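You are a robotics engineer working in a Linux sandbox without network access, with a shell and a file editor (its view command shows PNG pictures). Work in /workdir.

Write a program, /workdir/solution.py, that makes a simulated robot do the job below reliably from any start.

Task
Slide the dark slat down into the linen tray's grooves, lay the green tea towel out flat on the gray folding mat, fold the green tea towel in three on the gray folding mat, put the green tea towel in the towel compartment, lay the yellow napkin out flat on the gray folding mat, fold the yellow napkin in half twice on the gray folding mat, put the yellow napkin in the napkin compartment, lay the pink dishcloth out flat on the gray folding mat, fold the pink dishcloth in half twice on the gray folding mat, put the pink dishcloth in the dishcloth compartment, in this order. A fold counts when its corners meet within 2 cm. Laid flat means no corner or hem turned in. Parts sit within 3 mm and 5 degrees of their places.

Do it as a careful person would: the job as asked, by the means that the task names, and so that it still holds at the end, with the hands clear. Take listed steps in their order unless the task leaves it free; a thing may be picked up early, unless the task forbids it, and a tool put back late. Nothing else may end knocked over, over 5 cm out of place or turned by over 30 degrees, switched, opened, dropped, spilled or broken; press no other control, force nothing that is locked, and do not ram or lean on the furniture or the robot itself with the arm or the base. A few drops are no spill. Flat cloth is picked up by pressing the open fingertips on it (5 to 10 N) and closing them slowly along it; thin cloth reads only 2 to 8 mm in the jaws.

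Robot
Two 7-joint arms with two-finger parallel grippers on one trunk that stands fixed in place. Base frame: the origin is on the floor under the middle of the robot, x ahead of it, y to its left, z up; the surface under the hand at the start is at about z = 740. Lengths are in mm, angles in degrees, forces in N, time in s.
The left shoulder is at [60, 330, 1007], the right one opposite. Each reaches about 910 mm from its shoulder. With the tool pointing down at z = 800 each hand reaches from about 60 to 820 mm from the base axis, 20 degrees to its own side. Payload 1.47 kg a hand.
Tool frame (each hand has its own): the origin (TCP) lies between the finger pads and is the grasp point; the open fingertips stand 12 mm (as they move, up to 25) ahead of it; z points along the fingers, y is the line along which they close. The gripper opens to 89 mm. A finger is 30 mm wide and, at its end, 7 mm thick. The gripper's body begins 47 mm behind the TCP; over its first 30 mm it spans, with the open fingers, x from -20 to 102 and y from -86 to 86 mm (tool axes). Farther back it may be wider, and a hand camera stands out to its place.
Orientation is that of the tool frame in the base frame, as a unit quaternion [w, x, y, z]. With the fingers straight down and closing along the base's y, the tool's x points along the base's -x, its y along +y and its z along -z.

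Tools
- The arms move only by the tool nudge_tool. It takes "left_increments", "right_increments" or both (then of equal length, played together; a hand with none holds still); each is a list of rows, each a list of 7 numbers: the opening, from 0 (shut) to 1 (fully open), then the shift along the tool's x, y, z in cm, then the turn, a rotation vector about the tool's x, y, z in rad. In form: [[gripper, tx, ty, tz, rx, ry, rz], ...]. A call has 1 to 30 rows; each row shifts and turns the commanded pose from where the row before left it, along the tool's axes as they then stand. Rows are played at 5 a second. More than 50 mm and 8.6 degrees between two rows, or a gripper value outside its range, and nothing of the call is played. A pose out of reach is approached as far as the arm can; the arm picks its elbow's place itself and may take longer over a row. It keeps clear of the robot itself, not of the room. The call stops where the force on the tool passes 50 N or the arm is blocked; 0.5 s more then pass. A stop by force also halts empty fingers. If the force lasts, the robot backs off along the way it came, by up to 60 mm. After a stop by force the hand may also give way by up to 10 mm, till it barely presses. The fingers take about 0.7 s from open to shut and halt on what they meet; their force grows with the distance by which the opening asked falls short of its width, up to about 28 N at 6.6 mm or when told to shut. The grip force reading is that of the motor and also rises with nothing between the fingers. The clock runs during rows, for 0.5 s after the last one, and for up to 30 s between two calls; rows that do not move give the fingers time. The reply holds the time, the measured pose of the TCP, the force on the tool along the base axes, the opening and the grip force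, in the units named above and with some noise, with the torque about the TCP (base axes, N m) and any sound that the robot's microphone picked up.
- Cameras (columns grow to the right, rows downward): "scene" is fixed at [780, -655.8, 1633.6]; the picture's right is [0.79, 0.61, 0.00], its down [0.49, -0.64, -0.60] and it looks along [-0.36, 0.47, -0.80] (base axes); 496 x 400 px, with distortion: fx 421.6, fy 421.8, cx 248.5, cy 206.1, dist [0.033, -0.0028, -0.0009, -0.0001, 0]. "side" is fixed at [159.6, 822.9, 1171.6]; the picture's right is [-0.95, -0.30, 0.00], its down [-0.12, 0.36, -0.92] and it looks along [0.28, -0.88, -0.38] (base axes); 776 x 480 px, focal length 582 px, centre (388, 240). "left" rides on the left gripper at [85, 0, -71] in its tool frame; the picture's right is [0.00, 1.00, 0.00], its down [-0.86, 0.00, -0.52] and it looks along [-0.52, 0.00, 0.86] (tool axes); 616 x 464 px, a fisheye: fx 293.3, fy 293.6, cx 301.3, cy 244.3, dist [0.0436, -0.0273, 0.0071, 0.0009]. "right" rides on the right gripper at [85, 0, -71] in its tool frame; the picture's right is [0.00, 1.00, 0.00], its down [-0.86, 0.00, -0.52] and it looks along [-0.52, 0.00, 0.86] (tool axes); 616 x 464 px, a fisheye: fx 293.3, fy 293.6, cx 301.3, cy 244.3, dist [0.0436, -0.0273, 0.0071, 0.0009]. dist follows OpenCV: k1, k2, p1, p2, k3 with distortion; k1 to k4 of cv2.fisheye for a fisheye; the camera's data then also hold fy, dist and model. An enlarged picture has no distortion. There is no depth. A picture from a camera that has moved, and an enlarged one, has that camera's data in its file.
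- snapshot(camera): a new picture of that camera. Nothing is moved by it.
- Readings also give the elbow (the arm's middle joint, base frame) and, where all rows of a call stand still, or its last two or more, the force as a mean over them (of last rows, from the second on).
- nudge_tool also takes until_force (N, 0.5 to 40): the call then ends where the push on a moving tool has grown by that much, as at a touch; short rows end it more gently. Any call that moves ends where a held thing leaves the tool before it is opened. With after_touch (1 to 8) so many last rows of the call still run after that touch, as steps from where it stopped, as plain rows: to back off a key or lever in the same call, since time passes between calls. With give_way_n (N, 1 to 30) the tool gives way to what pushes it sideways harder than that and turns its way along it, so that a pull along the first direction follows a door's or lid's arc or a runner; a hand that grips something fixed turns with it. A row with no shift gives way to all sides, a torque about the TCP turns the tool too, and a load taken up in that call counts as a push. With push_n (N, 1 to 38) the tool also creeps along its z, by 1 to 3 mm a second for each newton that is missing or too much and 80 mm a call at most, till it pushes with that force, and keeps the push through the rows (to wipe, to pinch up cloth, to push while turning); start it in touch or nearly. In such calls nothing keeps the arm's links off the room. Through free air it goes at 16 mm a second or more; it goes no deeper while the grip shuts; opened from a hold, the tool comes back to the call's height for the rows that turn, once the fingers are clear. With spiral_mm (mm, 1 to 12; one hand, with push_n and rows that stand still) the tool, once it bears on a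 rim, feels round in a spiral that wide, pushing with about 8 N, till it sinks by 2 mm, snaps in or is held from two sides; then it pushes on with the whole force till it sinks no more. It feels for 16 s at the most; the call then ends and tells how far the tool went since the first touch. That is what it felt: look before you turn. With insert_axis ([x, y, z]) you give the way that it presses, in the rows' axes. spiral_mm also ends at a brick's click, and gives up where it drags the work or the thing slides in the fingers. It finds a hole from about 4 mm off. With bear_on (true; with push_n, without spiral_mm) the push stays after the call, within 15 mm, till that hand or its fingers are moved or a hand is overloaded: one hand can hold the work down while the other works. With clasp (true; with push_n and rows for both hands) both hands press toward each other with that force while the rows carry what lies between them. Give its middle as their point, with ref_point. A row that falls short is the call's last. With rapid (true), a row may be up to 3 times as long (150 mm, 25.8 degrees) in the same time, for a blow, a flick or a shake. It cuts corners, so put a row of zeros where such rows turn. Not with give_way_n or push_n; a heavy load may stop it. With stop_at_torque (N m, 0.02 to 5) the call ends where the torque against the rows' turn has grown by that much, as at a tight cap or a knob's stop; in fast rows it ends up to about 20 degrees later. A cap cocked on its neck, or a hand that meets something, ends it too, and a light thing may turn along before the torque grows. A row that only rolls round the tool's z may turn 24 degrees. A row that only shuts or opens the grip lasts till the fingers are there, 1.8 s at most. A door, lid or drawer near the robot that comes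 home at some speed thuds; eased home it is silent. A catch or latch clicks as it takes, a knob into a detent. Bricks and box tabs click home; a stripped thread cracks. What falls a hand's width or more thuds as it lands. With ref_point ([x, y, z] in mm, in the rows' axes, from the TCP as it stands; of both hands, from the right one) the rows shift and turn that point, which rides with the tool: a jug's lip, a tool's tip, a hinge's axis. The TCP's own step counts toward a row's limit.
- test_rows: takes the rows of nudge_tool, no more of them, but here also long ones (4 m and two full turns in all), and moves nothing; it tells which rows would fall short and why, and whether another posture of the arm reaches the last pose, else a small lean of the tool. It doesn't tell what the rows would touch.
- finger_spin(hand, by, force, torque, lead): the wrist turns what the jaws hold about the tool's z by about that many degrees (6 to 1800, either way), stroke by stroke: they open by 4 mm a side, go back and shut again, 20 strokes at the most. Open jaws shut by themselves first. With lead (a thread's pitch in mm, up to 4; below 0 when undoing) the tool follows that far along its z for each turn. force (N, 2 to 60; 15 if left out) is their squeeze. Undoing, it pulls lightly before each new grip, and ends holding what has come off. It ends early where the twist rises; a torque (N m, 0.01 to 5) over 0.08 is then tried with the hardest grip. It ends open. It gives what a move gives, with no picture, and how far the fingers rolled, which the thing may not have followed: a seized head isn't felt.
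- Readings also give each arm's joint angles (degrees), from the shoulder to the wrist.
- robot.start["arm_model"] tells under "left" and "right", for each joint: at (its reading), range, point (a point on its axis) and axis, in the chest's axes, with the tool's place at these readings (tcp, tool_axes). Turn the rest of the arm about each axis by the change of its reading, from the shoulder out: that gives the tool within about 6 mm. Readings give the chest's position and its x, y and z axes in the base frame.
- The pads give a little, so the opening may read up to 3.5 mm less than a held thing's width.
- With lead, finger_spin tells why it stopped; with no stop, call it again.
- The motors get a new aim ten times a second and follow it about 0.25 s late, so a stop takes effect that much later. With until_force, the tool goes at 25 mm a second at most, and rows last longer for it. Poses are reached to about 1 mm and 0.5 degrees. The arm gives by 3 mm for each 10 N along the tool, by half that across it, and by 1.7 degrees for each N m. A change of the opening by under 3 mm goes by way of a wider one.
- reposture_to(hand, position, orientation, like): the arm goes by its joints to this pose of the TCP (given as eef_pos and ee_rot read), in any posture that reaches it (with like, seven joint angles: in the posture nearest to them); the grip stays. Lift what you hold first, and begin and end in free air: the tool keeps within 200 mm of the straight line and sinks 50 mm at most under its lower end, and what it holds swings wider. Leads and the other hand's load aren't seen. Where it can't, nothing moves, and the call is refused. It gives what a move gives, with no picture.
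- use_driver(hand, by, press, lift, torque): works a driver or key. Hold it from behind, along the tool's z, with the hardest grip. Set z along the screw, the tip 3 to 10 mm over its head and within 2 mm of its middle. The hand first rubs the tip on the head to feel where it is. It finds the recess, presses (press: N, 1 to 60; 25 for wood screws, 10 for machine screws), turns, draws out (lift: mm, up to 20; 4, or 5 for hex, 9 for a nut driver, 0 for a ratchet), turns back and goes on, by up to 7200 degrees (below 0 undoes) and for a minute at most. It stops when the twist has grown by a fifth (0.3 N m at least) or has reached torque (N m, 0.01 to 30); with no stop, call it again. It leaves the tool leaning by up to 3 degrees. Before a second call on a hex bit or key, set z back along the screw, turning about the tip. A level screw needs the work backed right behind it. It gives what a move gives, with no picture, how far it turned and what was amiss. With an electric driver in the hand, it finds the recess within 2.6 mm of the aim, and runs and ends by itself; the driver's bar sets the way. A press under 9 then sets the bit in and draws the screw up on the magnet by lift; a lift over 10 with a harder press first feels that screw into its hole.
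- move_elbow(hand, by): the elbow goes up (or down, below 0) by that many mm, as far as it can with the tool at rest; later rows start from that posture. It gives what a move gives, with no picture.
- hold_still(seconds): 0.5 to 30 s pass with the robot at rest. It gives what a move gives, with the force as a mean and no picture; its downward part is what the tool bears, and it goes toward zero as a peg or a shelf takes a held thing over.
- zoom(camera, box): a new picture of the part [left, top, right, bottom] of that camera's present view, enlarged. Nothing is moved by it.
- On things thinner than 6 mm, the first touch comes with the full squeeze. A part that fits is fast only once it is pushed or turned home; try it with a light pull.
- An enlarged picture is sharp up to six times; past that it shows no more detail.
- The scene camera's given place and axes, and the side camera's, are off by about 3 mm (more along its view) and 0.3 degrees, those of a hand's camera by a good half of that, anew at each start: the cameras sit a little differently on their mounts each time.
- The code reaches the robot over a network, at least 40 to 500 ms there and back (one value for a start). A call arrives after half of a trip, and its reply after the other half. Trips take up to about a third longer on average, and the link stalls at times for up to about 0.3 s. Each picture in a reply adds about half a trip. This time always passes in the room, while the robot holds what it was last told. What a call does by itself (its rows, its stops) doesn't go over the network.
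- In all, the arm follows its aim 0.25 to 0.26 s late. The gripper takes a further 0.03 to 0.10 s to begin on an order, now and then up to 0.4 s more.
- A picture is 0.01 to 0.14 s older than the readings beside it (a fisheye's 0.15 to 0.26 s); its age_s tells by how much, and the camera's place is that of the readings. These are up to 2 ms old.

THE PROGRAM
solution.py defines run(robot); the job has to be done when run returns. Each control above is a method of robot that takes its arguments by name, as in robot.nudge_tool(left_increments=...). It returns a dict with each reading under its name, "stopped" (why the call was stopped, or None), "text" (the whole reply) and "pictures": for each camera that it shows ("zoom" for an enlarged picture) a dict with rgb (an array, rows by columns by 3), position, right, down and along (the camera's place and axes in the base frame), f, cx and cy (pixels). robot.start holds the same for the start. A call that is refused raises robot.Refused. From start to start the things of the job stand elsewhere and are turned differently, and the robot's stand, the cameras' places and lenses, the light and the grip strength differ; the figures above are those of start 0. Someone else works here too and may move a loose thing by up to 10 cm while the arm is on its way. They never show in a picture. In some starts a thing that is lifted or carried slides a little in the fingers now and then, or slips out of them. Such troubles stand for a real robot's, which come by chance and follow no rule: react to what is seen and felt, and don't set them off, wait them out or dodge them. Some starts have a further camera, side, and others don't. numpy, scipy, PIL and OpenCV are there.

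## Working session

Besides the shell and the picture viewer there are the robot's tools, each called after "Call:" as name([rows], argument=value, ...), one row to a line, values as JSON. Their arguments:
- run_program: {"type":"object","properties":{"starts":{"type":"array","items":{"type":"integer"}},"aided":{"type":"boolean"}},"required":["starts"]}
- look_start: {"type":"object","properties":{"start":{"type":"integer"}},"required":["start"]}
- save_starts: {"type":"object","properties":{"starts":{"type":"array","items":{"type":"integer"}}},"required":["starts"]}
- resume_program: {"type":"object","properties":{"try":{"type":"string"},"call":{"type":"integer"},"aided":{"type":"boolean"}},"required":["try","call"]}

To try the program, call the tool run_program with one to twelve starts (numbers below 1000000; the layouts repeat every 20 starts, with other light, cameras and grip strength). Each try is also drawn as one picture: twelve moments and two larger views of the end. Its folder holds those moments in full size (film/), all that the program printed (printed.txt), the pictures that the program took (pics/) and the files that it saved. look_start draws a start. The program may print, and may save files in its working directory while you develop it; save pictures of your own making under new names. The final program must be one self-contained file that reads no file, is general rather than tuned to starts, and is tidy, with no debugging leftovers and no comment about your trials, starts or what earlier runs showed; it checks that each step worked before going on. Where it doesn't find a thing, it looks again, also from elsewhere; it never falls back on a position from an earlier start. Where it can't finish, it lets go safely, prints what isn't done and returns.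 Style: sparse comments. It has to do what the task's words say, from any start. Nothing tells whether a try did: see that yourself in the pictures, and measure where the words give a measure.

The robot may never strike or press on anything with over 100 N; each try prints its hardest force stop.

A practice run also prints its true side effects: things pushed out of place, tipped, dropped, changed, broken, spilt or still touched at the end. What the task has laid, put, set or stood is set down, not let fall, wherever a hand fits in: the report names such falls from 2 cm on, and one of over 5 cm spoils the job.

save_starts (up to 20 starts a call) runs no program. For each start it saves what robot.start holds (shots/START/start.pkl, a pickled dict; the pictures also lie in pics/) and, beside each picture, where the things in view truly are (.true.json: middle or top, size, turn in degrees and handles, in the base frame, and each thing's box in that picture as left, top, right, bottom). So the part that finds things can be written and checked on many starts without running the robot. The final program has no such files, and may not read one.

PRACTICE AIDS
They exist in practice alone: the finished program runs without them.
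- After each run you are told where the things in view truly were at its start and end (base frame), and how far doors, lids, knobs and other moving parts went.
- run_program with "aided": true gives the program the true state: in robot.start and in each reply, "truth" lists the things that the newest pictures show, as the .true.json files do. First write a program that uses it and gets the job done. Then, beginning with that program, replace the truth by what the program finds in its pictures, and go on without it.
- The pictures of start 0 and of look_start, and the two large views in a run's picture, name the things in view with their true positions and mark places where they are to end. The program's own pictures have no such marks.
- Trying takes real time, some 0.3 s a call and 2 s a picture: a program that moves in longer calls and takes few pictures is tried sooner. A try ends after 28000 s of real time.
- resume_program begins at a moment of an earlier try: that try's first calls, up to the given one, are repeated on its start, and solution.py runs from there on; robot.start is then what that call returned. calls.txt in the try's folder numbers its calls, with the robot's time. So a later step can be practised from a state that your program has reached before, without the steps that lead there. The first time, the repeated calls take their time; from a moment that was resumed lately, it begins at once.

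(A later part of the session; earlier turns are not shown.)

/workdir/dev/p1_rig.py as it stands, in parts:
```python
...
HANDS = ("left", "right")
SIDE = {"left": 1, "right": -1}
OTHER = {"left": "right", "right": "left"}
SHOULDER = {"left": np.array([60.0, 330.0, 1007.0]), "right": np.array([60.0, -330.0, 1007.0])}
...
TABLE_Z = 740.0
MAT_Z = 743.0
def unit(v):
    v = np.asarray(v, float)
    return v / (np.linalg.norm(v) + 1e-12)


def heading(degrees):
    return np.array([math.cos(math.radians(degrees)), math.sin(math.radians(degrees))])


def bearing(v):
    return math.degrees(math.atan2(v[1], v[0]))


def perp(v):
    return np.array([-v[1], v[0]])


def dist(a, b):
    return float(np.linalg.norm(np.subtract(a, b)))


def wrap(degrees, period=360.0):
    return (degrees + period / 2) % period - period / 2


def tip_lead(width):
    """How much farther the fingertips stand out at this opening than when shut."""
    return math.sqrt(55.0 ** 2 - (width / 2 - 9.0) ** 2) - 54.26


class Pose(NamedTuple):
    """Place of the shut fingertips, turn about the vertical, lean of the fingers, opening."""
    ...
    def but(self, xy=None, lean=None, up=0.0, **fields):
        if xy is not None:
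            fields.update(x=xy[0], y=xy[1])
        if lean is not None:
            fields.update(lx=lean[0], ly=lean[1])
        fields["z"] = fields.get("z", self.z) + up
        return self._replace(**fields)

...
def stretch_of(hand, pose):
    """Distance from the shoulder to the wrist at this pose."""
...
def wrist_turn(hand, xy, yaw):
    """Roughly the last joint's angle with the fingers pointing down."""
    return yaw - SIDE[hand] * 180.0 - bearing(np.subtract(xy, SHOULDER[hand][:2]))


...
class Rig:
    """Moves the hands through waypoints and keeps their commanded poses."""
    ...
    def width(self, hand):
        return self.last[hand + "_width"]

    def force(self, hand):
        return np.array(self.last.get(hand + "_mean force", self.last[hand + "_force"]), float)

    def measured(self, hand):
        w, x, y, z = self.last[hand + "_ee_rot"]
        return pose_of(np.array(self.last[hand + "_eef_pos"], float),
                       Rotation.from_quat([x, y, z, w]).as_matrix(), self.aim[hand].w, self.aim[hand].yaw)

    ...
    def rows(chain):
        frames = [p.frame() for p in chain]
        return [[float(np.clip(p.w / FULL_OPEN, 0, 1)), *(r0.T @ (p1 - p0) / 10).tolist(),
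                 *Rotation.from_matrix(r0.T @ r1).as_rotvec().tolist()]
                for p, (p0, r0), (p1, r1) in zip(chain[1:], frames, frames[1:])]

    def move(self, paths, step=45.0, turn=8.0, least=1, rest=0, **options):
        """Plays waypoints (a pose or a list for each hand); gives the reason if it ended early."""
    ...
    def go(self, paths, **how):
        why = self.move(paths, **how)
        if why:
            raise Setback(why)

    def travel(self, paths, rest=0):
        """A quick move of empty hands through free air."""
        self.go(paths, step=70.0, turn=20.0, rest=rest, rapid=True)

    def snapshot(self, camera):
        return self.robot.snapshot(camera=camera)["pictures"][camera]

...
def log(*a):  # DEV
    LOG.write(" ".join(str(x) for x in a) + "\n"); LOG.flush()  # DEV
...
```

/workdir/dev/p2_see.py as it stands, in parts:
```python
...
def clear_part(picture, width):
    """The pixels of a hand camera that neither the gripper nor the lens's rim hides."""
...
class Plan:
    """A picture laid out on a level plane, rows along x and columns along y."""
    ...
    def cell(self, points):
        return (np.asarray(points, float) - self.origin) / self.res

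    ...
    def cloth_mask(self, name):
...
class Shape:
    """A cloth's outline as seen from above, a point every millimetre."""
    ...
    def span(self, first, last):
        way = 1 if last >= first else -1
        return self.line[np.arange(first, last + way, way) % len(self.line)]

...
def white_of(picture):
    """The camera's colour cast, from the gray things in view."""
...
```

View /tmp/o.png

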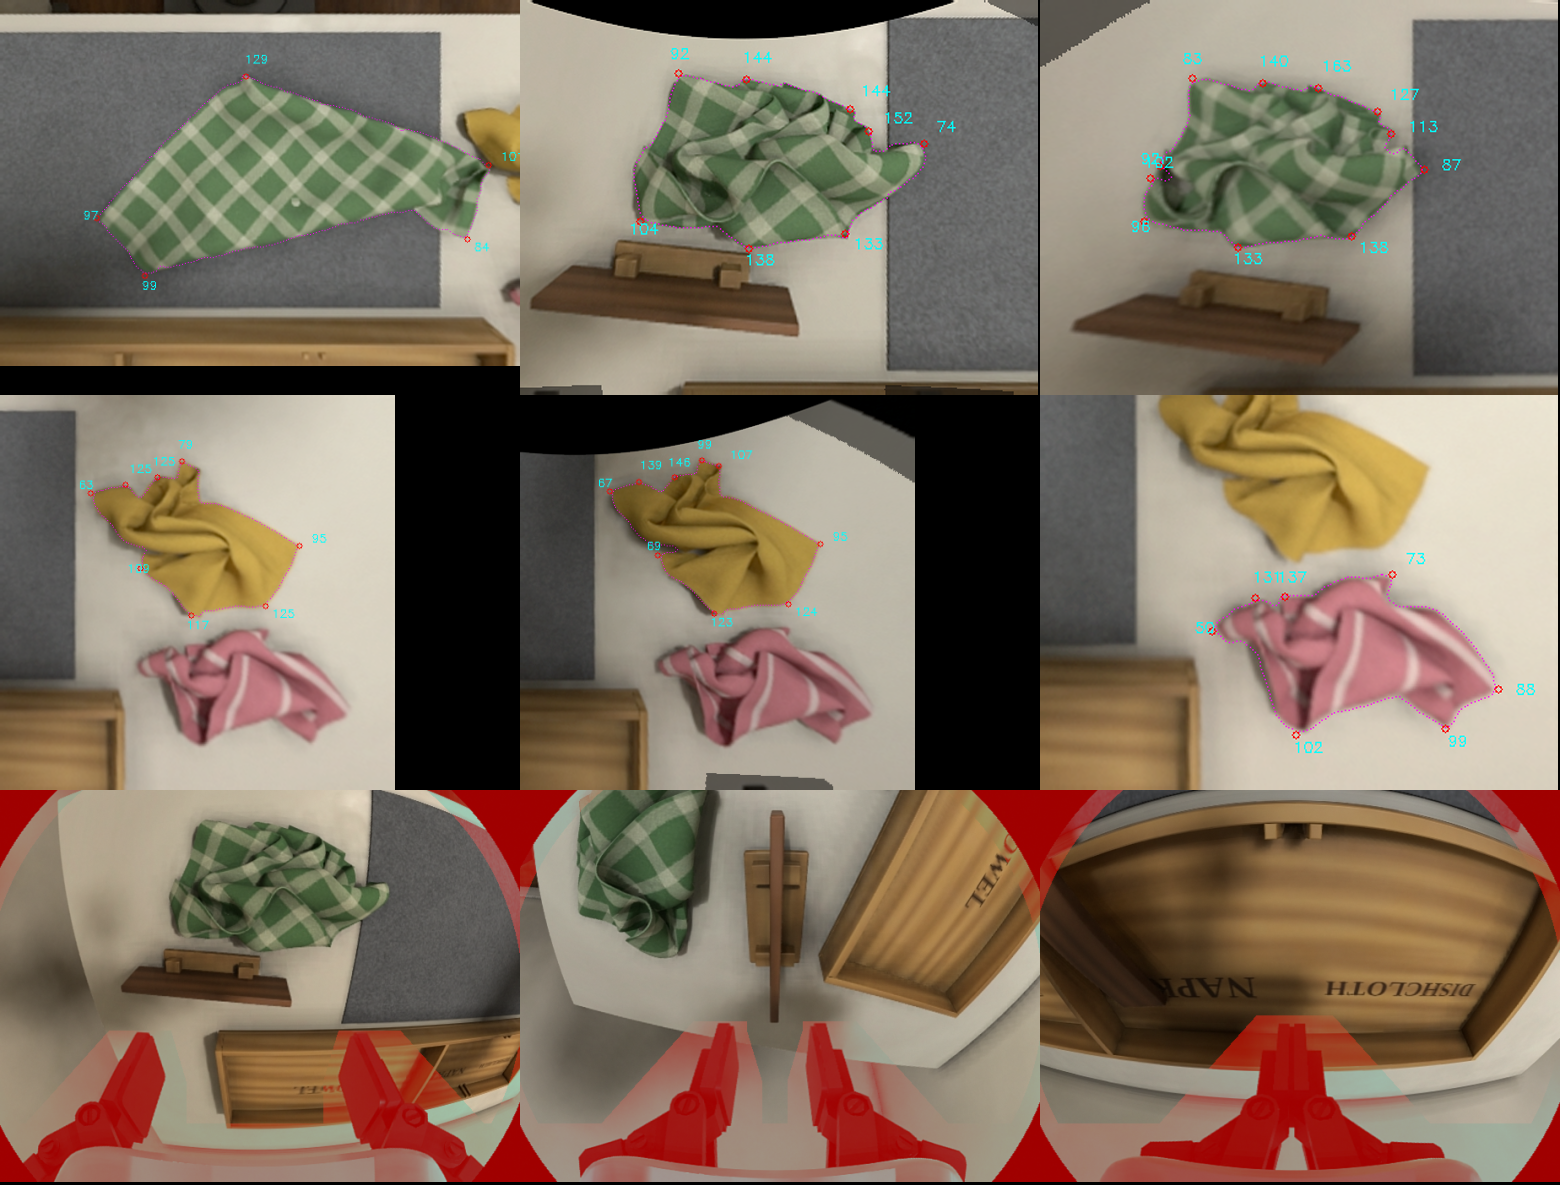

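```bash
cd /workdir; cat > dev/e4.py <<'E'

SIZE={'green':(420,260),'yellow':(240,240),'pink':(220,220)}
MATC=np.array([401.,-70.])
class Job:
    def __init__(s,robot):
        s.robot=robot; s.rig=Rig(robot)
        s.white={h:white_of(robot.start['pictures'][h]) for h in HANDS}
        s.n=0
    def plan(s,h,box,z,res=1.):
        p=s.rig.snapshot(h)
        return Plan(p,clear_part(p,s.rig.aim[h].w),s.white[h],box,z,res)
    def park(s,h): return Pose(400,SIDE[h]*300-40,980,SIDE[h]*230,w=s.rig.aim[h].w)
    def over(s,h,xy,z=1040): return Pose(xy[0]-70,xy[1],z,SIDE[h]*180,12,0,89)
    def look(s,name,h='right',xy=MATC,tag=''):
        s.rig.travel({h:s.over(h,xy),OTHER[h]:s.park(OTHER[h])},rest=2)
        pl=s.plan(h,(200,660,xy[1]-340,xy[1]+340),745)
        sh=Shape(pl,pl.cloth_mask(name))
        im=np.clip(pl.rgb,0,255).astype(np.uint8)[:,:,::-1].copy()
        s.im=im; s.pl=pl
        log('LOOK',name,'area',sh.area,sh.whole,[(t.at.round().tolist(),round(t.angle),t.runs) for t in sh.tips])
        return sh
    def save(s,pts,txt=''):
        for i,q in enumerate(pts): cv2.circle(s.im,tuple(int(v) for v in s.pl.cell(q)[::-1]),7,(0,0,255),2)
        cv2.putText(s.im,txt,(5,30),0,1,(255,0,0),2)
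        cv2.imwrite('top%02d.png'%s.n,s.im); s.n+=1
    def floor(s,xy):
        return MAT_Z if (abs(xy[0]-MATC[0])<145+10 and abs(xy[1]-MATC[1])<250+10) else TABLE_Z
    def pinch(s,grips,shift):
        rig=s.rig
        low={h:g.but(z=s.floor(g.xy)+tip_lead(g.w)+15*math.sin(math.radians(np.linalg.norm(g.lean)))) for h,g in grips.items()}
        rig.travel({h:g.but(up=110) for h,g in low.items()})
        rig.go({h:[g.but(up=15),g.but(up=0.5)] for h,g in low.items()},step=[45,8],rest=2)
        for k in range(3):
            f={h:rig.force(h)[2] for h in low}
            if min(f.values())>2: break
            rig.go({h:rig.aim[h].but(up=-2 if f[h]<=2 else 0) for h in low},rest=2)
        f={h:rig.force(h)[2] for h in low}
        a={h:rig.aim[h].but(up=0.3*(f[h]-6)) for h in low}
        rig.go({h:[p.but(xy=p.xy+shift[h]*k/3,w=p.w*(1-k/3),up=tip_lead(p.w*(1-k/3))-tip_lead(p.w)) for k in (1,2,3)] for h,p in a.items()},rest=2)
    def reach(s,h,p):
        d=unit(p.xy-SHOULDER[h][:2])
        for k in range(30):
            if stretch_of(h,p)<625: break
            p=p.but(lean=p.lean+2*d)
        return p
    def first(s,name,h,xy,pick):
        rig=s.rig
        sh=s.look(name,h,xy)
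        tips=sorted([t for t in sh.tips if t.at[0]<520 or t.at[1]>290],key=lambda t:abs(t.angle-85))
        if name=='green': tips=[t for t in tips if t.at[0]<410]
        t=tips[pick%len(tips)]
        at=t.at+t.inward*18
        s.save([at])
        yaw=SIDE[h]*200+wrap(bearing(t.inward)-SIDE[h]*200,180)
        s.pinch({h:Pose(*at,0,yaw,w=36)},{h:np.zeros(2)})
        hang=math.hypot(*SIZE[name]); p=rig.aim[h]; sg=SIDE[h]
        rig.go({h:[p.but(up=hang*.5),p.but(xy=(400,-70+sg*230),z=743+hang+10,yaw=sg*220)]})
        p=rig.aim[h]; end=-70-sg*min(hang/2,225)
        rig.go({h:[p.but(xy=(400,end+sg*50),z=743+50),p.but(xy=(400,end),z=743+8)],OTHER[h]:s.park(OTHER[h]).but(y=-sg*520,z=1000)})
        p=rig.aim[h]
        rig.go({h:[p.but(w=45,y=p.y-sg*5),p.but(w=45,y=p.y-sg*10,up=5),p.but(w=45,up=100)]})
    def choose(s,sh,name):
        L,W=SIZE[name]; best=None
        def corner(t): return math.exp(-((t.angle-90)/25)**2)*min(1,t.runs[0]/60)*min(1,t.runs[1]/60)
        for a in sh.tips:
            for b in sh.tips:
                d=dist(a.at,b.at)
                if d<165 or max(a.at[0],b.at[0])>540 or min(a.at[0],b.at[0])<240: continue
                n=(b.index-a.index)%len(sh.line); part=sh.span(a.index,a.index+n)
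                dev=np.abs((part-a.at)@perp(unit(b.at-a.at))).max()
                sc=corner(a)+corner(b)
                side=dev<15 and min(abs(n/L-1),abs(n/W-1))<.1
                if side: sc+=corner(a)*corner(b)*2+0.2*(n>330)
                if L==W and d>1.2*L: sc-=1
                if best is None or sc>best[0]: best=(sc,a,b,side,d)
        return best
    def two(s,name):
        rig=s.rig; L,W=SIZE[name]
        sh=s.look(name)
        sc,a,b,side,d=s.choose(sh,name)
        if a.at[1]<b.at[1]: a,b=b,a
        if abs(a.at[1]-b.at[1])<0.25*d and (a.at[0]>b.at[0])!=((a.at[1]+b.at[1])/2>-30): a,b=b,a
        tip={'left':a,'right':b}
        at={h:t.at+t.inward*21 for h,t in tip.items()}
        s.save(at.values(),'%.2f %s %d'%(sc,side,d))
        e=unit(at['left']-at['right']); phi=90+wrap(bearing(e)-90); sep=dist(*at.values())
        tilt=12. if sep<260 else 0.
        yaw={}
        for h in HANDS:
            out=phi+180 if h=='left' else phi-360
            yaw[h]=out if abs(wrist_turn(h,at[h],out))<160 else out-SIDE[h]*180
        n=perp(e)
        s.pinch({h:s.reach(h,Pose(*at[h],760,yaw[h],*(-SIDE[h]*e*tilt),36)) for h in HANDS},{h:n*(n@tip[h].inward)*20 for h in HANDS})
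        for h in HANDS: rig.snapshot(h)
        def pair(c,z,ph,sp,lean=(0,0)):
            u=heading(ph)
            return {h:s.reach(h,Pose(*(np.array(c)+SIDE[h]*u*sp/2),743+z,yaw[h]+ph-phi,*(np.array(lean)-SIDE[h]*u*tilt),0)) for h in HANDS}
        def path(*ps): return {h:[p[h] for p in ps] for h in HANDS}
        c=(rig.aim['left'].xy+rig.aim['right'].xy)/2; sep=dist(rig.aim['left'].xy,rig.aim['right'].xy)
        hang=380 if name=='green' else 280
        rig.go(path(pair(c,90,phi,sep),pair((380,-40),hang,90,sep-5)),rest=1)
        why=rig.move(pair((380,-40),hang,90,math.hypot(L,W)+20),step=6,until_force=3)
        sep=dist(rig.measured('left').xy,rig.measured('right').xy)
        log('STRETCH',sep,why,rig.width('left'),rig.width('right'))
        rig.snapshot('scene')
        sep-=4
        if name=='green' and sep<300:
            ph,sg=(180,1) if abs(wrist_turn('left',(285,-270),yaw['left']+180-phi))<165 else (0,-1)
            if ph==0 and abs(wrist_turn('right',(285,130),yaw['right']-phi))>165: log('NO WAY')
            rig.go(path(pair((401,-70+sg*100),L+10,ph,sep),pair((401,-70+sg*245),L,ph,sep)))
            rig.go(path(pair((401,-70-sg*(L/2-60)),40,ph,sep),pair((401,-70-sg*(L/2-15)),6,ph,sep)))
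            f=np.array([0,-sg])
        else:
            xe=401+W/2-15
            rig.go(path(pair((205,-30),W+20,90,sep,(-25,0)),pair((205,-30),W-50,90,sep,(-25,0)),pair((xe-40,-70),35,90,sep),pair((xe,-70),6,90,sep)),step=[45,45,35,20])
            f=np.array([1.,0])
        for h in HANDS: rig.snapshot(h)
        rig.go({h:[p.but(w=15,xy=p.xy+f*3),p.but(w=36,xy=p.xy+f*8,up=2),p.but(w=36,xy=p.xy+f*14,up=8),p.but(w=36,xy=p.xy+f*14,up=100)] for h,p in rig.aim.items()})
def probe(j):
    rig=j.rig
    rig.travel({'left':Pose(400,150,900,270),'right':Pose(400,-290,900,-270)})
    for ph,c,yl,yr in [(90,(400,-70),270,-270),(90,(400,-70),180,-180),(90,(400,-70),270,-90),(0,(400,0),180,-180),(0,(400,140),180,-180),(180,(400,-270),180,-180),(180,(400,-270),180,-90)]:
        for tilt in (0,12,24):
            u=heading(ph); rows={}
            seps=[300,240,210,190,170,150,130,110,90,70]
            for h in HANDS:
                y=yl if h=='left' else yr
                ch=[rig.aim[h],rig.aim[h].but(yaw=y)]+[Pose(*(np.array(c)+SIDE[h]*u*sp/2),750,y,*(-SIDE[h]*u*tilt),0) for sp in seps]
                rows[h+'_increments']=rig.rows(ch)
            try:
                r=j.robot.test_rows(**rows); log('TEST',ph,c,yl,yr,tilt,r['text'],list(r.keys()))
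            except j.robot.Refused as e: log('refused',e)
def run(robot):
    j=Job(robot)
    x=[t for t in robot.start['truth'] if t['name']=='dark slat'][0]['centre'][:2]
    idx=[[469,-489],[500,-452],[499,-445],[469,-459],[481,-468],[477,-496],[486,-482],[476,-466],[491,-445],[457,-454],[485,-435],[491,-431]].index(x)
    name,h,xy=[('green','right',(380,-400)),('yellow','left',(400,300)),('pink','left',(520,340))][idx%3]
    if idx==2: probe(j)
    j.first(name,h,xy,idx//3)
    for k in range(3):
        try: j.two(name)
        except Setback as e:
            log('SETBACK',e); print(e)
            j.rig.move({h:[p.but(w=40),p.but(w=40,z=max(p.z,900))] for h,p in j.rig.aim.items()})
    j.look(name); j.save([])
E
cat dev/p1_rig.py dev/p2_see.py dev/e4.py > solution.py; python3 -c "import ast;ast.parse(open('solution.py').read())"
```

```text
(no output)
```

Call:
run_program(starts=[0,1,2,3,4,5,6,7,8,9,10,11], aided=true)

```text
start 0: the program ran to its end; ended at 94 s after 45 calls; force stops 2, the hardest at 50 N; side effects: none; picture: runs/005_start0/film.png
truly, at the start (base frame, mm): dark slat middle [469.0, -489.0, 773.0], turned -6.0 degrees; green tea towel middle [374.0, -418.0, 758.0]; gray folding mat top [401.0, -70.0, 743.0], turned -90.0 degrees; towel compartment top [652.0, -314.0, 746.0], turned -90.0 degrees; yellow napkin middle [387.0, 293.0, 759.0]; napkin compartment top [652.0, -53.0, 746.0], turned -90.0 degrees; pink dishcloth middle [540.0, 346.0, 756.0]; dishcloth compartment top [652.0, 131.0, 746.0], turned -90.0 degrees; linen tray middle [652.0, -130.0, 761.0], turned -90.0 degrees; slat stand middle [469.0, -489.0, 751.0], turned -6.0 degrees
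truly, at the end (base frame, mm): dark slat middle [469.0, -489.0, 773.0], turned -6.0 degrees; green tea towel middle [365.0, -177.0, 753.0]; gray folding mat top [401.0, -70.0, 743.0], turned -90.0 degrees; towel compartment top [652.0, -314.0, 746.0], turned -90.0 degrees; yellow napkin middle [387.0, 293.0, 759.0]; napkin compartment top [652.0, -53.0, 746.0], turned -90.0 degrees; pink dishcloth middle [540.0, 346.0, 756.0]; dishcloth compartment top [652.0, 131.0, 746.0], turned -90.0 degrees
stopped in row 3 (left hand): the force on the tool passed its limit at 50 N (the readings are from after the stop); the commanded pose is now the measured one
the left hand fell short
stopped in row 15 (right hand): the force on the tool passed its limit at 50 N (the readings are from after the stop); the commanded pose is now the measured one

start 1: the program ran to its end; ended at 120 s after 56 calls; force stops 0; side effects: none; picture: runs/005_start1/film.png
truly, at the start (base frame, mm): dark slat middle [500.0, -452.0, 773.0], turned 17.0 degrees; green tea towel middle [374.0, -418.0, 758.0]; gray folding mat top [401.0, -70.0, 743.0], turned -90.0 degrees; towel compartment top [652.0, -314.0, 746.0], turned -90.0 degrees; yellow napkin middle [387.0, 293.0, 759.0]; napkin compartment top [652.0, -53.0, 746.0], turned -90.0 degrees; pink dishcloth middle [540.0, 346.0, 756.0]; dishcloth compartment top [652.0, 131.0, 746.0], turned -90.0 degrees; linen tray middle [652.0, -130.0, 761.0], turned -90.0 degrees; slat stand middle [500.0, -452.0, 751.0], turned 17.0 degrees
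truly, at the end (base frame, mm): dark slat middle [500.0, -452.0, 773.0], turned 17.0 degrees; green tea towel middle [374.0, -418.0, 758.0]; gray folding mat top [401.0, -70.0, 743.0], turned -90.0 degrees; towel compartment top [652.0, -314.0, 746.0], turned -90.0 degrees; yellow napkin middle [393.0, -55.0, 747.0]; napkin compartment top [652.0, -53.0, 746.0], turned -90.0 degrees; pink dishcloth middle [540.0, 346.0, 756.0]; dishcloth compartment top [652.0, 131.0, 746.0], turned -90.0 degrees

start 2: the program ran to its end; ended at 88 s after 69 calls; force stops 1, the hardest at 50 N; side effects: none; picture: runs/005_start2/film.png
truly, at the start (base frame, mm): dark slat middle [499.0, -445.0, 773.0], turned -2.0 degrees; green tea towel middle [374.0, -418.0, 758.0]; gray folding mat top [401.0, -70.0, 743.0], turned -90.0 degrees; towel compartment top [652.0, -314.0, 746.0], turned -90.0 degrees; yellow napkin middle [387.0, 293.0, 759.0]; napkin compartment top [652.0, -53.0, 746.0], turned -90.0 degrees; pink dishcloth middle [540.0, 346.0, 756.0]; dishcloth compartment top [652.0, 131.0, 746.0], turned -90.0 degrees; linen tray middle [652.0, -130.0, 761.0], turned -90.0 degrees; slat stand middle [499.0, -445.0, 751.0], turned -2.0 degrees
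truly, at the end (base frame, mm): dark slat middle [499.0, -445.0, 773.0], turned -2.0 degrees; green tea towel middle [374.0, -418.0, 758.0]; gray folding mat top [401.0, -70.0, 743.0], turned -90.0 degrees; towel compartment top [652.0, -314.0, 746.0], turned -90.0 degrees; yellow napkin middle [387.0, 293.0, 759.0]; napkin compartment top [652.0, -53.0, 746.0], turned -90.0 degrees; pink dishcloth middle [394.0, -74.0, 746.0]; dishcloth compartment top [652.0, 131.0, 746.0], turned -90.0 degrees
stopped in row 3 (left hand): the force on the tool passed its limit at 50 N (the readings are from after the stop); the commanded pose is now the measured one

start 3: the program ran to its end; ended at 108 s after 57 calls; force stops 0; side effects: none; picture: runs/005_start3/film.png
truly, at the start (base frame, mm): dark slat middle [469.0, -459.0, 773.0], turned 10.0 degrees; green tea towel middle [374.0, -418.0, 758.0]; gray folding mat top [401.0, -70.0, 743.0], turned -90.0 degrees; towel compartment top [652.0, -314.0, 746.0], turned -90.0 degrees; yellow napkin middle [387.0, 293.0, 759.0]; napkin compartment top [652.0, -53.0, 746.0], turned -90.0 degrees; pink dishcloth middle [540.0, 346.0, 756.0]; dishcloth compartment top [652.0, 131.0, 746.0], turned -90.0 degrees; linen tray middle [652.0, -130.0, 761.0], turned -90.0 degrees
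truly, at the end (base frame, mm): dark slat middle [469.0, -459.0, 773.0], turned 10.0 degrees; green tea towel middle [477.0, -61.0, 748.0]; gray folding mat top [401.0, -70.0, 743.0], turned -90.0 degrees; towel compartment top [659.0, -314.0, 746.0], turned -90.0 degrees; yellow napkin middle [387.0, 293.0, 759.0]; napkin compartment top [658.0, -53.0, 746.0], turned -90.0 degrees; pink dishcloth middle [540.0, 346.0, 756.0]; dishcloth compartment top [658.0, 131.0, 746.0], turned -90.0 degrees

start 4: the program ran to its end; ended at 99 s after 54 calls; force stops 0; side effects: none; picture: runs/005_start4/film.png
truly, at the start (base frame, mm): dark slat middle [481.0, -468.0, 773.0], turned -5.0 degrees; green tea towel middle [374.0, -418.0, 758.0]; gray folding mat top [401.0, -70.0, 743.0], turned -90.0 degrees; towel compartment top [652.0, -314.0, 746.0], turned -90.0 degrees; yellow napkin middle [387.0, 293.0, 759.0]; napkin compartment top [652.0, -53.0, 746.0], turned -90.0 degrees; pink dishcloth middle [540.0, 346.0, 756.0]; dishcloth compartment top [652.0, 131.0, 746.0], turned -90.0 degrees; linen tray middle [652.0, -130.0, 761.0], turned -90.0 degrees; slat stand middle [481.0, -468.0, 751.0], turned -5.0 degrees
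truly, at the end (base frame, mm): dark slat middle [481.0, -468.0, 773.0], turned -5.0 degrees; green tea towel middle [374.0, -418.0, 758.0]; gray folding mat top [401.0, -70.0, 743.0], turned -90.0 degrees; towel compartment top [652.0, -314.0, 746.0], turned -90.0 degrees; yellow napkin middle [407.0, -76.0, 745.0]; napkin compartment top [652.0, -53.0, 746.0], turned -90.0 degrees; pink dishcloth middle [540.0, 346.0, 756.0]; dishcloth compartment top [652.0, 131.0, 746.0], turned -90.0 degrees

start 5: the program ran to its end; ended at 100 s after 54 calls; force stops 0; side effects: none; picture: runs/005_start5/film.png
truly, at the start (base frame, mm): dark slat middle [477.0, -496.0, 773.0], turned -18.0 degrees; green tea towel middle [374.0, -418.0, 758.0]; gray folding mat top [401.0, -70.0, 743.0], turned -90.0 degrees; towel compartment top [652.0, -314.0, 746.0], turned -90.0 degrees; yellow napkin middle [387.0, 293.0, 759.0]; napkin compartment top [652.0, -53.0, 746.0], turned -90.0 degrees; pink dishcloth middle [540.0, 346.0, 756.0]; dishcloth compartment top [652.0, 131.0, 746.0], turned -90.0 degrees; linen tray middle [652.0, -130.0, 761.0], turned -90.0 degrees; slat stand middle [477.0, -496.0, 751.0], turned -18.0 degrees
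truly, at the end (base frame, mm): dark slat middle [477.0, -496.0, 773.0], turned -18.0 degrees; green tea towel middle [374.0, -418.0, 758.0]; gray folding mat top [401.0, -70.0, 743.0], turned -90.0 degrees; towel compartment top [652.0, -314.0, 746.0], turned -90.0 degrees; yellow napkin middle [387.0, 293.0, 759.0]; napkin compartment top [652.0, -53.0, 746.0], turned -90.0 degrees; pink dishcloth middle [426.0, -72.0, 747.0]; dishcloth compartment top [652.0, 131.0, 746.0], turned -90.0 degrees

start 6: the program ran to its end; ended at 85 s after 54 calls; force stops 0; side effects: none; picture: runs/005_start6/film.png
truly, at the start (base frame, mm): dark slat middle [486.0, -482.0, 773.0], turned 18.0 degrees; green tea towel middle [374.0, -418.0, 758.0]; gray folding mat top [401.0, -70.0, 743.0], turned -90.0 degrees; towel compartment top [652.0, -314.0, 746.0], turned -90.0 degrees; yellow napkin middle [387.0, 293.0, 759.0]; napkin compartment top [652.0, -53.0, 746.0], turned -90.0 degrees; pink dishcloth middle [540.0, 346.0, 756.0]; dishcloth compartment top [652.0, 131.0, 746.0], turned -90.0 degrees; linen tray middle [652.0, -130.0, 761.0], turned -90.0 degrees; slat stand middle [486.0, -482.0, 751.0], turned 18.0 degrees
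truly, at the end (base frame, mm): dark slat middle [486.0, -482.0, 773.0], turned 18.0 degrees; green tea towel middle [397.0, -70.0, 745.0]; gray folding mat top [401.0, -70.0, 743.0], turned -90.0 degrees; towel compartment top [657.0, -314.0, 746.0], turned -90.0 degrees; yellow napkin middle [387.0, 293.0, 759.0]; napkin compartment top [657.0, -53.0, 746.0], turned -90.0 degrees; pink dishcloth middle [540.0, 346.0, 756.0]; dishcloth compartment top [657.0, 131.0, 746.0], turned -90.0 degrees

start 7: the program ran to its end; ended at 88 s after 54 calls; force stops 0; side effects: none; picture: runs/005_start7/film.png
truly, at the start (base frame, mm): dark slat middle [476.0, -466.0, 773.0], turned -8.0 degrees; green tea towel middle [374.0, -418.0, 758.0]; gray folding mat top [401.0, -70.0, 743.0], turned -90.0 degrees; towel compartment top [652.0, -314.0, 746.0], turned -90.0 degrees; yellow napkin middle [387.0, 293.0, 759.0]; napkin compartment top [652.0, -53.0, 746.0], turned -90.0 degrees; pink dishcloth middle [540.0, 346.0, 756.0]; dishcloth compartment top [652.0, 131.0, 746.0], turned -90.0 degrees; linen tray middle [652.0, -130.0, 761.0], turned -90.0 degrees; slat stand middle [476.0, -466.0, 751.0], turned -8.0 degrees
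truly, at the end (base frame, mm): dark slat middle [476.0, -466.0, 773.0], turned -8.0 degrees; green tea towel middle [374.0, -418.0, 758.0]; gray folding mat top [401.0, -70.0, 743.0], turned -90.0 degrees; towel compartment top [652.0, -314.0, 746.0], turned -90.0 degrees; yellow napkin middle [410.0, -82.0, 746.0]; napkin compartment top [652.0, -53.0, 746.0], turned -90.0 degrees; pink dishcloth middle [540.0, 346.0, 756.0]; dishcloth compartment top [652.0, 131.0, 746.0], turned -90.0 degrees

start 8: the program ran to its end; ended at 88 s after 47 calls; force stops 1, the hardest at 50 N; side effects: none; picture: runs/005_start8/film.png
truly, at the start (base frame, mm): dark slat middle [491.0, -445.0, 773.0], turned -8.0 degrees; green tea towel middle [374.0, -418.0, 758.0]; gray folding mat top [401.0, -70.0, 743.0], turned -90.0 degrees; towel compartment top [652.0, -314.0, 746.0], turned -90.0 degrees; yellow napkin middle [387.0, 293.0, 759.0]; napkin compartment top [652.0, -53.0, 746.0], turned -90.0 degrees; pink dishcloth middle [540.0, 346.0, 756.0]; dishcloth compartment top [652.0, 131.0, 746.0], turned -90.0 degrees; linen tray middle [652.0, -130.0, 761.0], turned -90.0 degrees; slat stand middle [491.0, -445.0, 751.0], turned -8.0 degrees
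truly, at the end (base frame, mm): dark slat middle [491.0, -445.0, 773.0], turned -8.0 degrees; green tea towel middle [374.0, -418.0, 758.0]; gray folding mat top [401.0, -70.0, 743.0], turned -90.0 degrees; towel compartment top [652.0, -314.0, 746.0], turned -90.0 degrees; yellow napkin middle [387.0, 293.0, 759.0]; napkin compartment top [652.0, -53.0, 746.0], turned -90.0 degrees; pink dishcloth middle [393.0, -93.0, 747.0]; dishcloth compartment top [652.0, 131.0, 746.0], turned -90.0 degrees
stopped in row 4 (right hand): the force on the tool passed its limit at 50 N (the readings are from after the stop); the commanded pose is now the measured one

start 9: the program ran to its end; ended at 85 s after 49 calls; force stops 0; side effects: none; picture: runs/005_start9/film.png
truly, at the start (base frame, mm): dark slat middle [457.0, -454.0, 773.0], turned 0.0 degrees; green tea towel middle [374.0, -418.0, 758.0]; gray folding mat top [401.0, -70.0, 743.0], turned -90.0 degrees; towel compartment top [652.0, -314.0, 746.0], turned -90.0 degrees; yellow napkin middle [387.0, 293.0, 759.0]; napkin compartment top [652.0, -53.0, 746.0], turned -90.0 degrees; pink dishcloth middle [540.0, 346.0, 756.0]; dishcloth compartment top [652.0, 131.0, 746.0], turned -90.0 degrees; linen tray middle [652.0, -130.0, 761.0], turned -90.0 degrees; slat stand middle [457.0, -454.0, 751.0], turned 0.0 degrees
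truly, at the end (base frame, mm): dark slat middle [457.0, -454.0, 773.0], turned 0.0 degrees; green tea towel middle [460.0, -81.0, 751.0]; gray folding mat top [401.0, -70.0, 743.0], turned -90.0 degrees; towel compartment top [658.0, -314.0, 746.0], turned -90.0 degrees; yellow napkin middle [387.0, 293.0, 759.0]; napkin compartment top [658.0, -53.0, 746.0], turned -90.0 degrees; pink dishcloth middle [540.0, 346.0, 756.0]; dishcloth compartment top [658.0, 131.0, 746.0], turned -90.0 degrees
stopped in row 11 (right hand): the held thing left the tool; the commanded pose is now the measured one

start 10: the program ran to its end; ended at 103 s after 53 calls; force stops 0; side effects: none; picture: runs/005_start10/film.png
truly, at the start (base frame, mm): dark slat middle [485.0, -435.0, 773.0], turned -1.0 degrees; green tea towel middle [374.0, -418.0, 758.0]; gray folding mat top [401.0, -70.0, 743.0], turned -90.0 degrees; towel compartment top [652.0, -314.0, 746.0], turned -90.0 degrees; yellow napkin middle [387.0, 293.0, 759.0]; napkin compartment top [652.0, -53.0, 746.0], turned -90.0 degrees; pink dishcloth middle [540.0, 346.0, 756.0]; dishcloth compartment top [652.0, 131.0, 746.0], turned -90.0 degrees; linen tray middle [652.0, -130.0, 761.0], turned -90.0 degrees
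truly, at the end (base frame, mm): dark slat middle [485.0, -435.0, 773.0], turned -1.0 degrees; green tea towel middle [374.0, -418.0, 758.0]; gray folding mat top [401.0, -70.0, 743.0], turned -90.0 degrees; towel compartment top [652.0, -314.0, 746.0], turned -90.0 degrees; yellow napkin middle [467.0, -25.0, 748.0]; napkin compartment top [652.0, -53.0, 746.0], turned -90.0 degrees; pink dishcloth middle [540.0, 346.0, 756.0]; dishcloth compartment top [652.0, 131.0, 746.0], turned -90.0 degrees

start 11: the program ran to its end; ended at 83 s after 35 calls; force stops 0; side effects: none; picture: runs/005_start11/film.png
truly, at the start (base frame, mm): dark slat middle [491.0, -431.0, 773.0], turned -7.0 degrees; green tea towel middle [374.0, -418.0, 758.0]; gray folding mat top [401.0, -70.0, 743.0], turned -90.0 degrees; towel compartment top [652.0, -314.0, 746.0], turned -90.0 degrees; yellow napkin middle [387.0, 293.0, 759.0]; napkin compartment top [652.0, -53.0, 746.0], turned -90.0 degrees; pink dishcloth middle [540.0, 346.0, 756.0]; dishcloth compartment top [652.0, 131.0, 746.0], turned -90.0 degrees; linen tray middle [652.0, -130.0, 761.0], turned -90.0 degrees; slat stand middle [491.0, -431.0, 751.0], turned -7.0 degrees
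truly, at the end (base frame, mm): dark slat middle [491.0, -431.0, 773.0], turned -7.0 degrees; green tea towel middle [374.0, -418.0, 758.0]; gray folding mat top [401.0, -70.0, 743.0], turned -90.0 degrees; towel compartment top [652.0, -314.0, 746.0], turned -90.0 degrees; yellow napkin middle [387.0, 293.0, 759.0]; napkin compartment top [652.0, -53.0, 746.0], turned -90.0 degrees; pink dishcloth middle [372.0, -222.0, 756.0]; dishcloth compartment top [652.0, 131.0, 746.0], turned -90.0 degrees
the left hand fell short
the left hand fell short
```

```bash
cd /workdir; ls runs/005_start0; cat > dev/tops.py <<'E'
import sys,glob,cv2,numpy as np
# usage: tops.py run width starts...
run,w=sys.argv[1],int(sys.argv[2]); rows=[]
for s in sys.argv[3:]:
    fs=sorted(glob.glob(f'/workdir/runs/{run}_start{s}/top*.png'))
    ims=[cv2.imread(f) for f in fs]; ims=[cv2.resize(i[10:400],(w,int(w*390/680)),interpolation=cv2.INTER_AREA) for i in ims]
    if ims: cv2.putText(ims[0],s,(5,ims[0].shape[0]-8),0,0.7,(0,0,255),2); rows.append(np.hstack(ims))
W=max(r.shape[1] for r in rows)
cv2.imwrite('/tmp/o.png',np.vstack([np.pad(r,((0,2),(0,W-r.shape[1]),(0,0))) for r in rows]))
E
python3 dev/tops.py 005 300 0 3 6 9 1 4 7 10 2 5 8 11; for s in 0 3 6 9 1 4 7 10 2 5 8 11; do echo $s $(grep -h -E "STRETCH|SETBACK" runs/005_start$s/log.txt | sed -E 's/stopped in row [0-9]+ \((.)[a-z]* hand\): the force on the tool changed.*got/F\1/; s/(\.[0-9])[0-9]+/\1/' | cut -c1-50); done
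```

```text
calls.txt
film
film.png
log.txt
pics
printed.txt
solution.py
top00.png
top01.png
top02.png
top03.png
top04.png
0 SETBACK stopped in row 3 (left hand): the force on STRETCH 250.2 Fl 2.2 2.5 SETBACK the left hand fell short STRETCH 303.0 Fr 1.8 2.4 SETBACK stopped in row 15 (right hand): the force
3 STRETCH 476.2 Fl 6.8 2.8 STRETCH 442.2 Fl 2.0 2.0 STRETCH 474.4 Fl 3.4 2.7
6 STRETCH 474.3 Fl 3.4 2.4 STRETCH 241.1 Fl 3.7 2.4 STRETCH 390.5 Fl 2.4 2.4
9 SETBACK stopped in row 11 (right hand): the held t STRETCH 369.5 Fl 2.3 2.8 STRETCH 382.4 Fr 3.6 2.2
1 STRETCH 359.5 None 0.0 1.6 STRETCH 240.1 Fl 1.7 1.7 STRETCH 204.4 Fl 1.8 1.5
4 STRETCH 239.4 Fl 2.8 2.1 STRETCH 196.1 Fl 2.0 2.1 STRETCH 231.0 Fl 1.4 1.8
7 STRETCH 186.5 Fl 1.8 3.6 STRETCH 195.4 Fl 2.0 2.1 STRETCH 242.0 Fl 2.6 1.9
10 STRETCH 360.0 None 0.0 1.7 STRETCH 359.6 None 0.1 2.7 STRETCH 238.1 Fl 2.1 8.9
2 STRETCH 209.8 Fl 2.9 4.9 STRETCH 214.8 Fl 2.5 4.0 SETBACK stopped in row 3 (left hand): the force on
5 STRETCH 252.6 Fl 2.5 4.6 STRETCH 332.3 None 0.1 5.5 STRETCH 194.8 Fr 2.4 2.6
8 STRETCH 150.2 Fl 2.3 3.0 STRETCH 152.0 Fl 2.2 2.9 SETBACK stopped in row 4 (right hand): the force o
11 STRETCH 330.9 None 0.0 2.8 SETBACK the left hand fell short SETBACK the left hand fell short
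```

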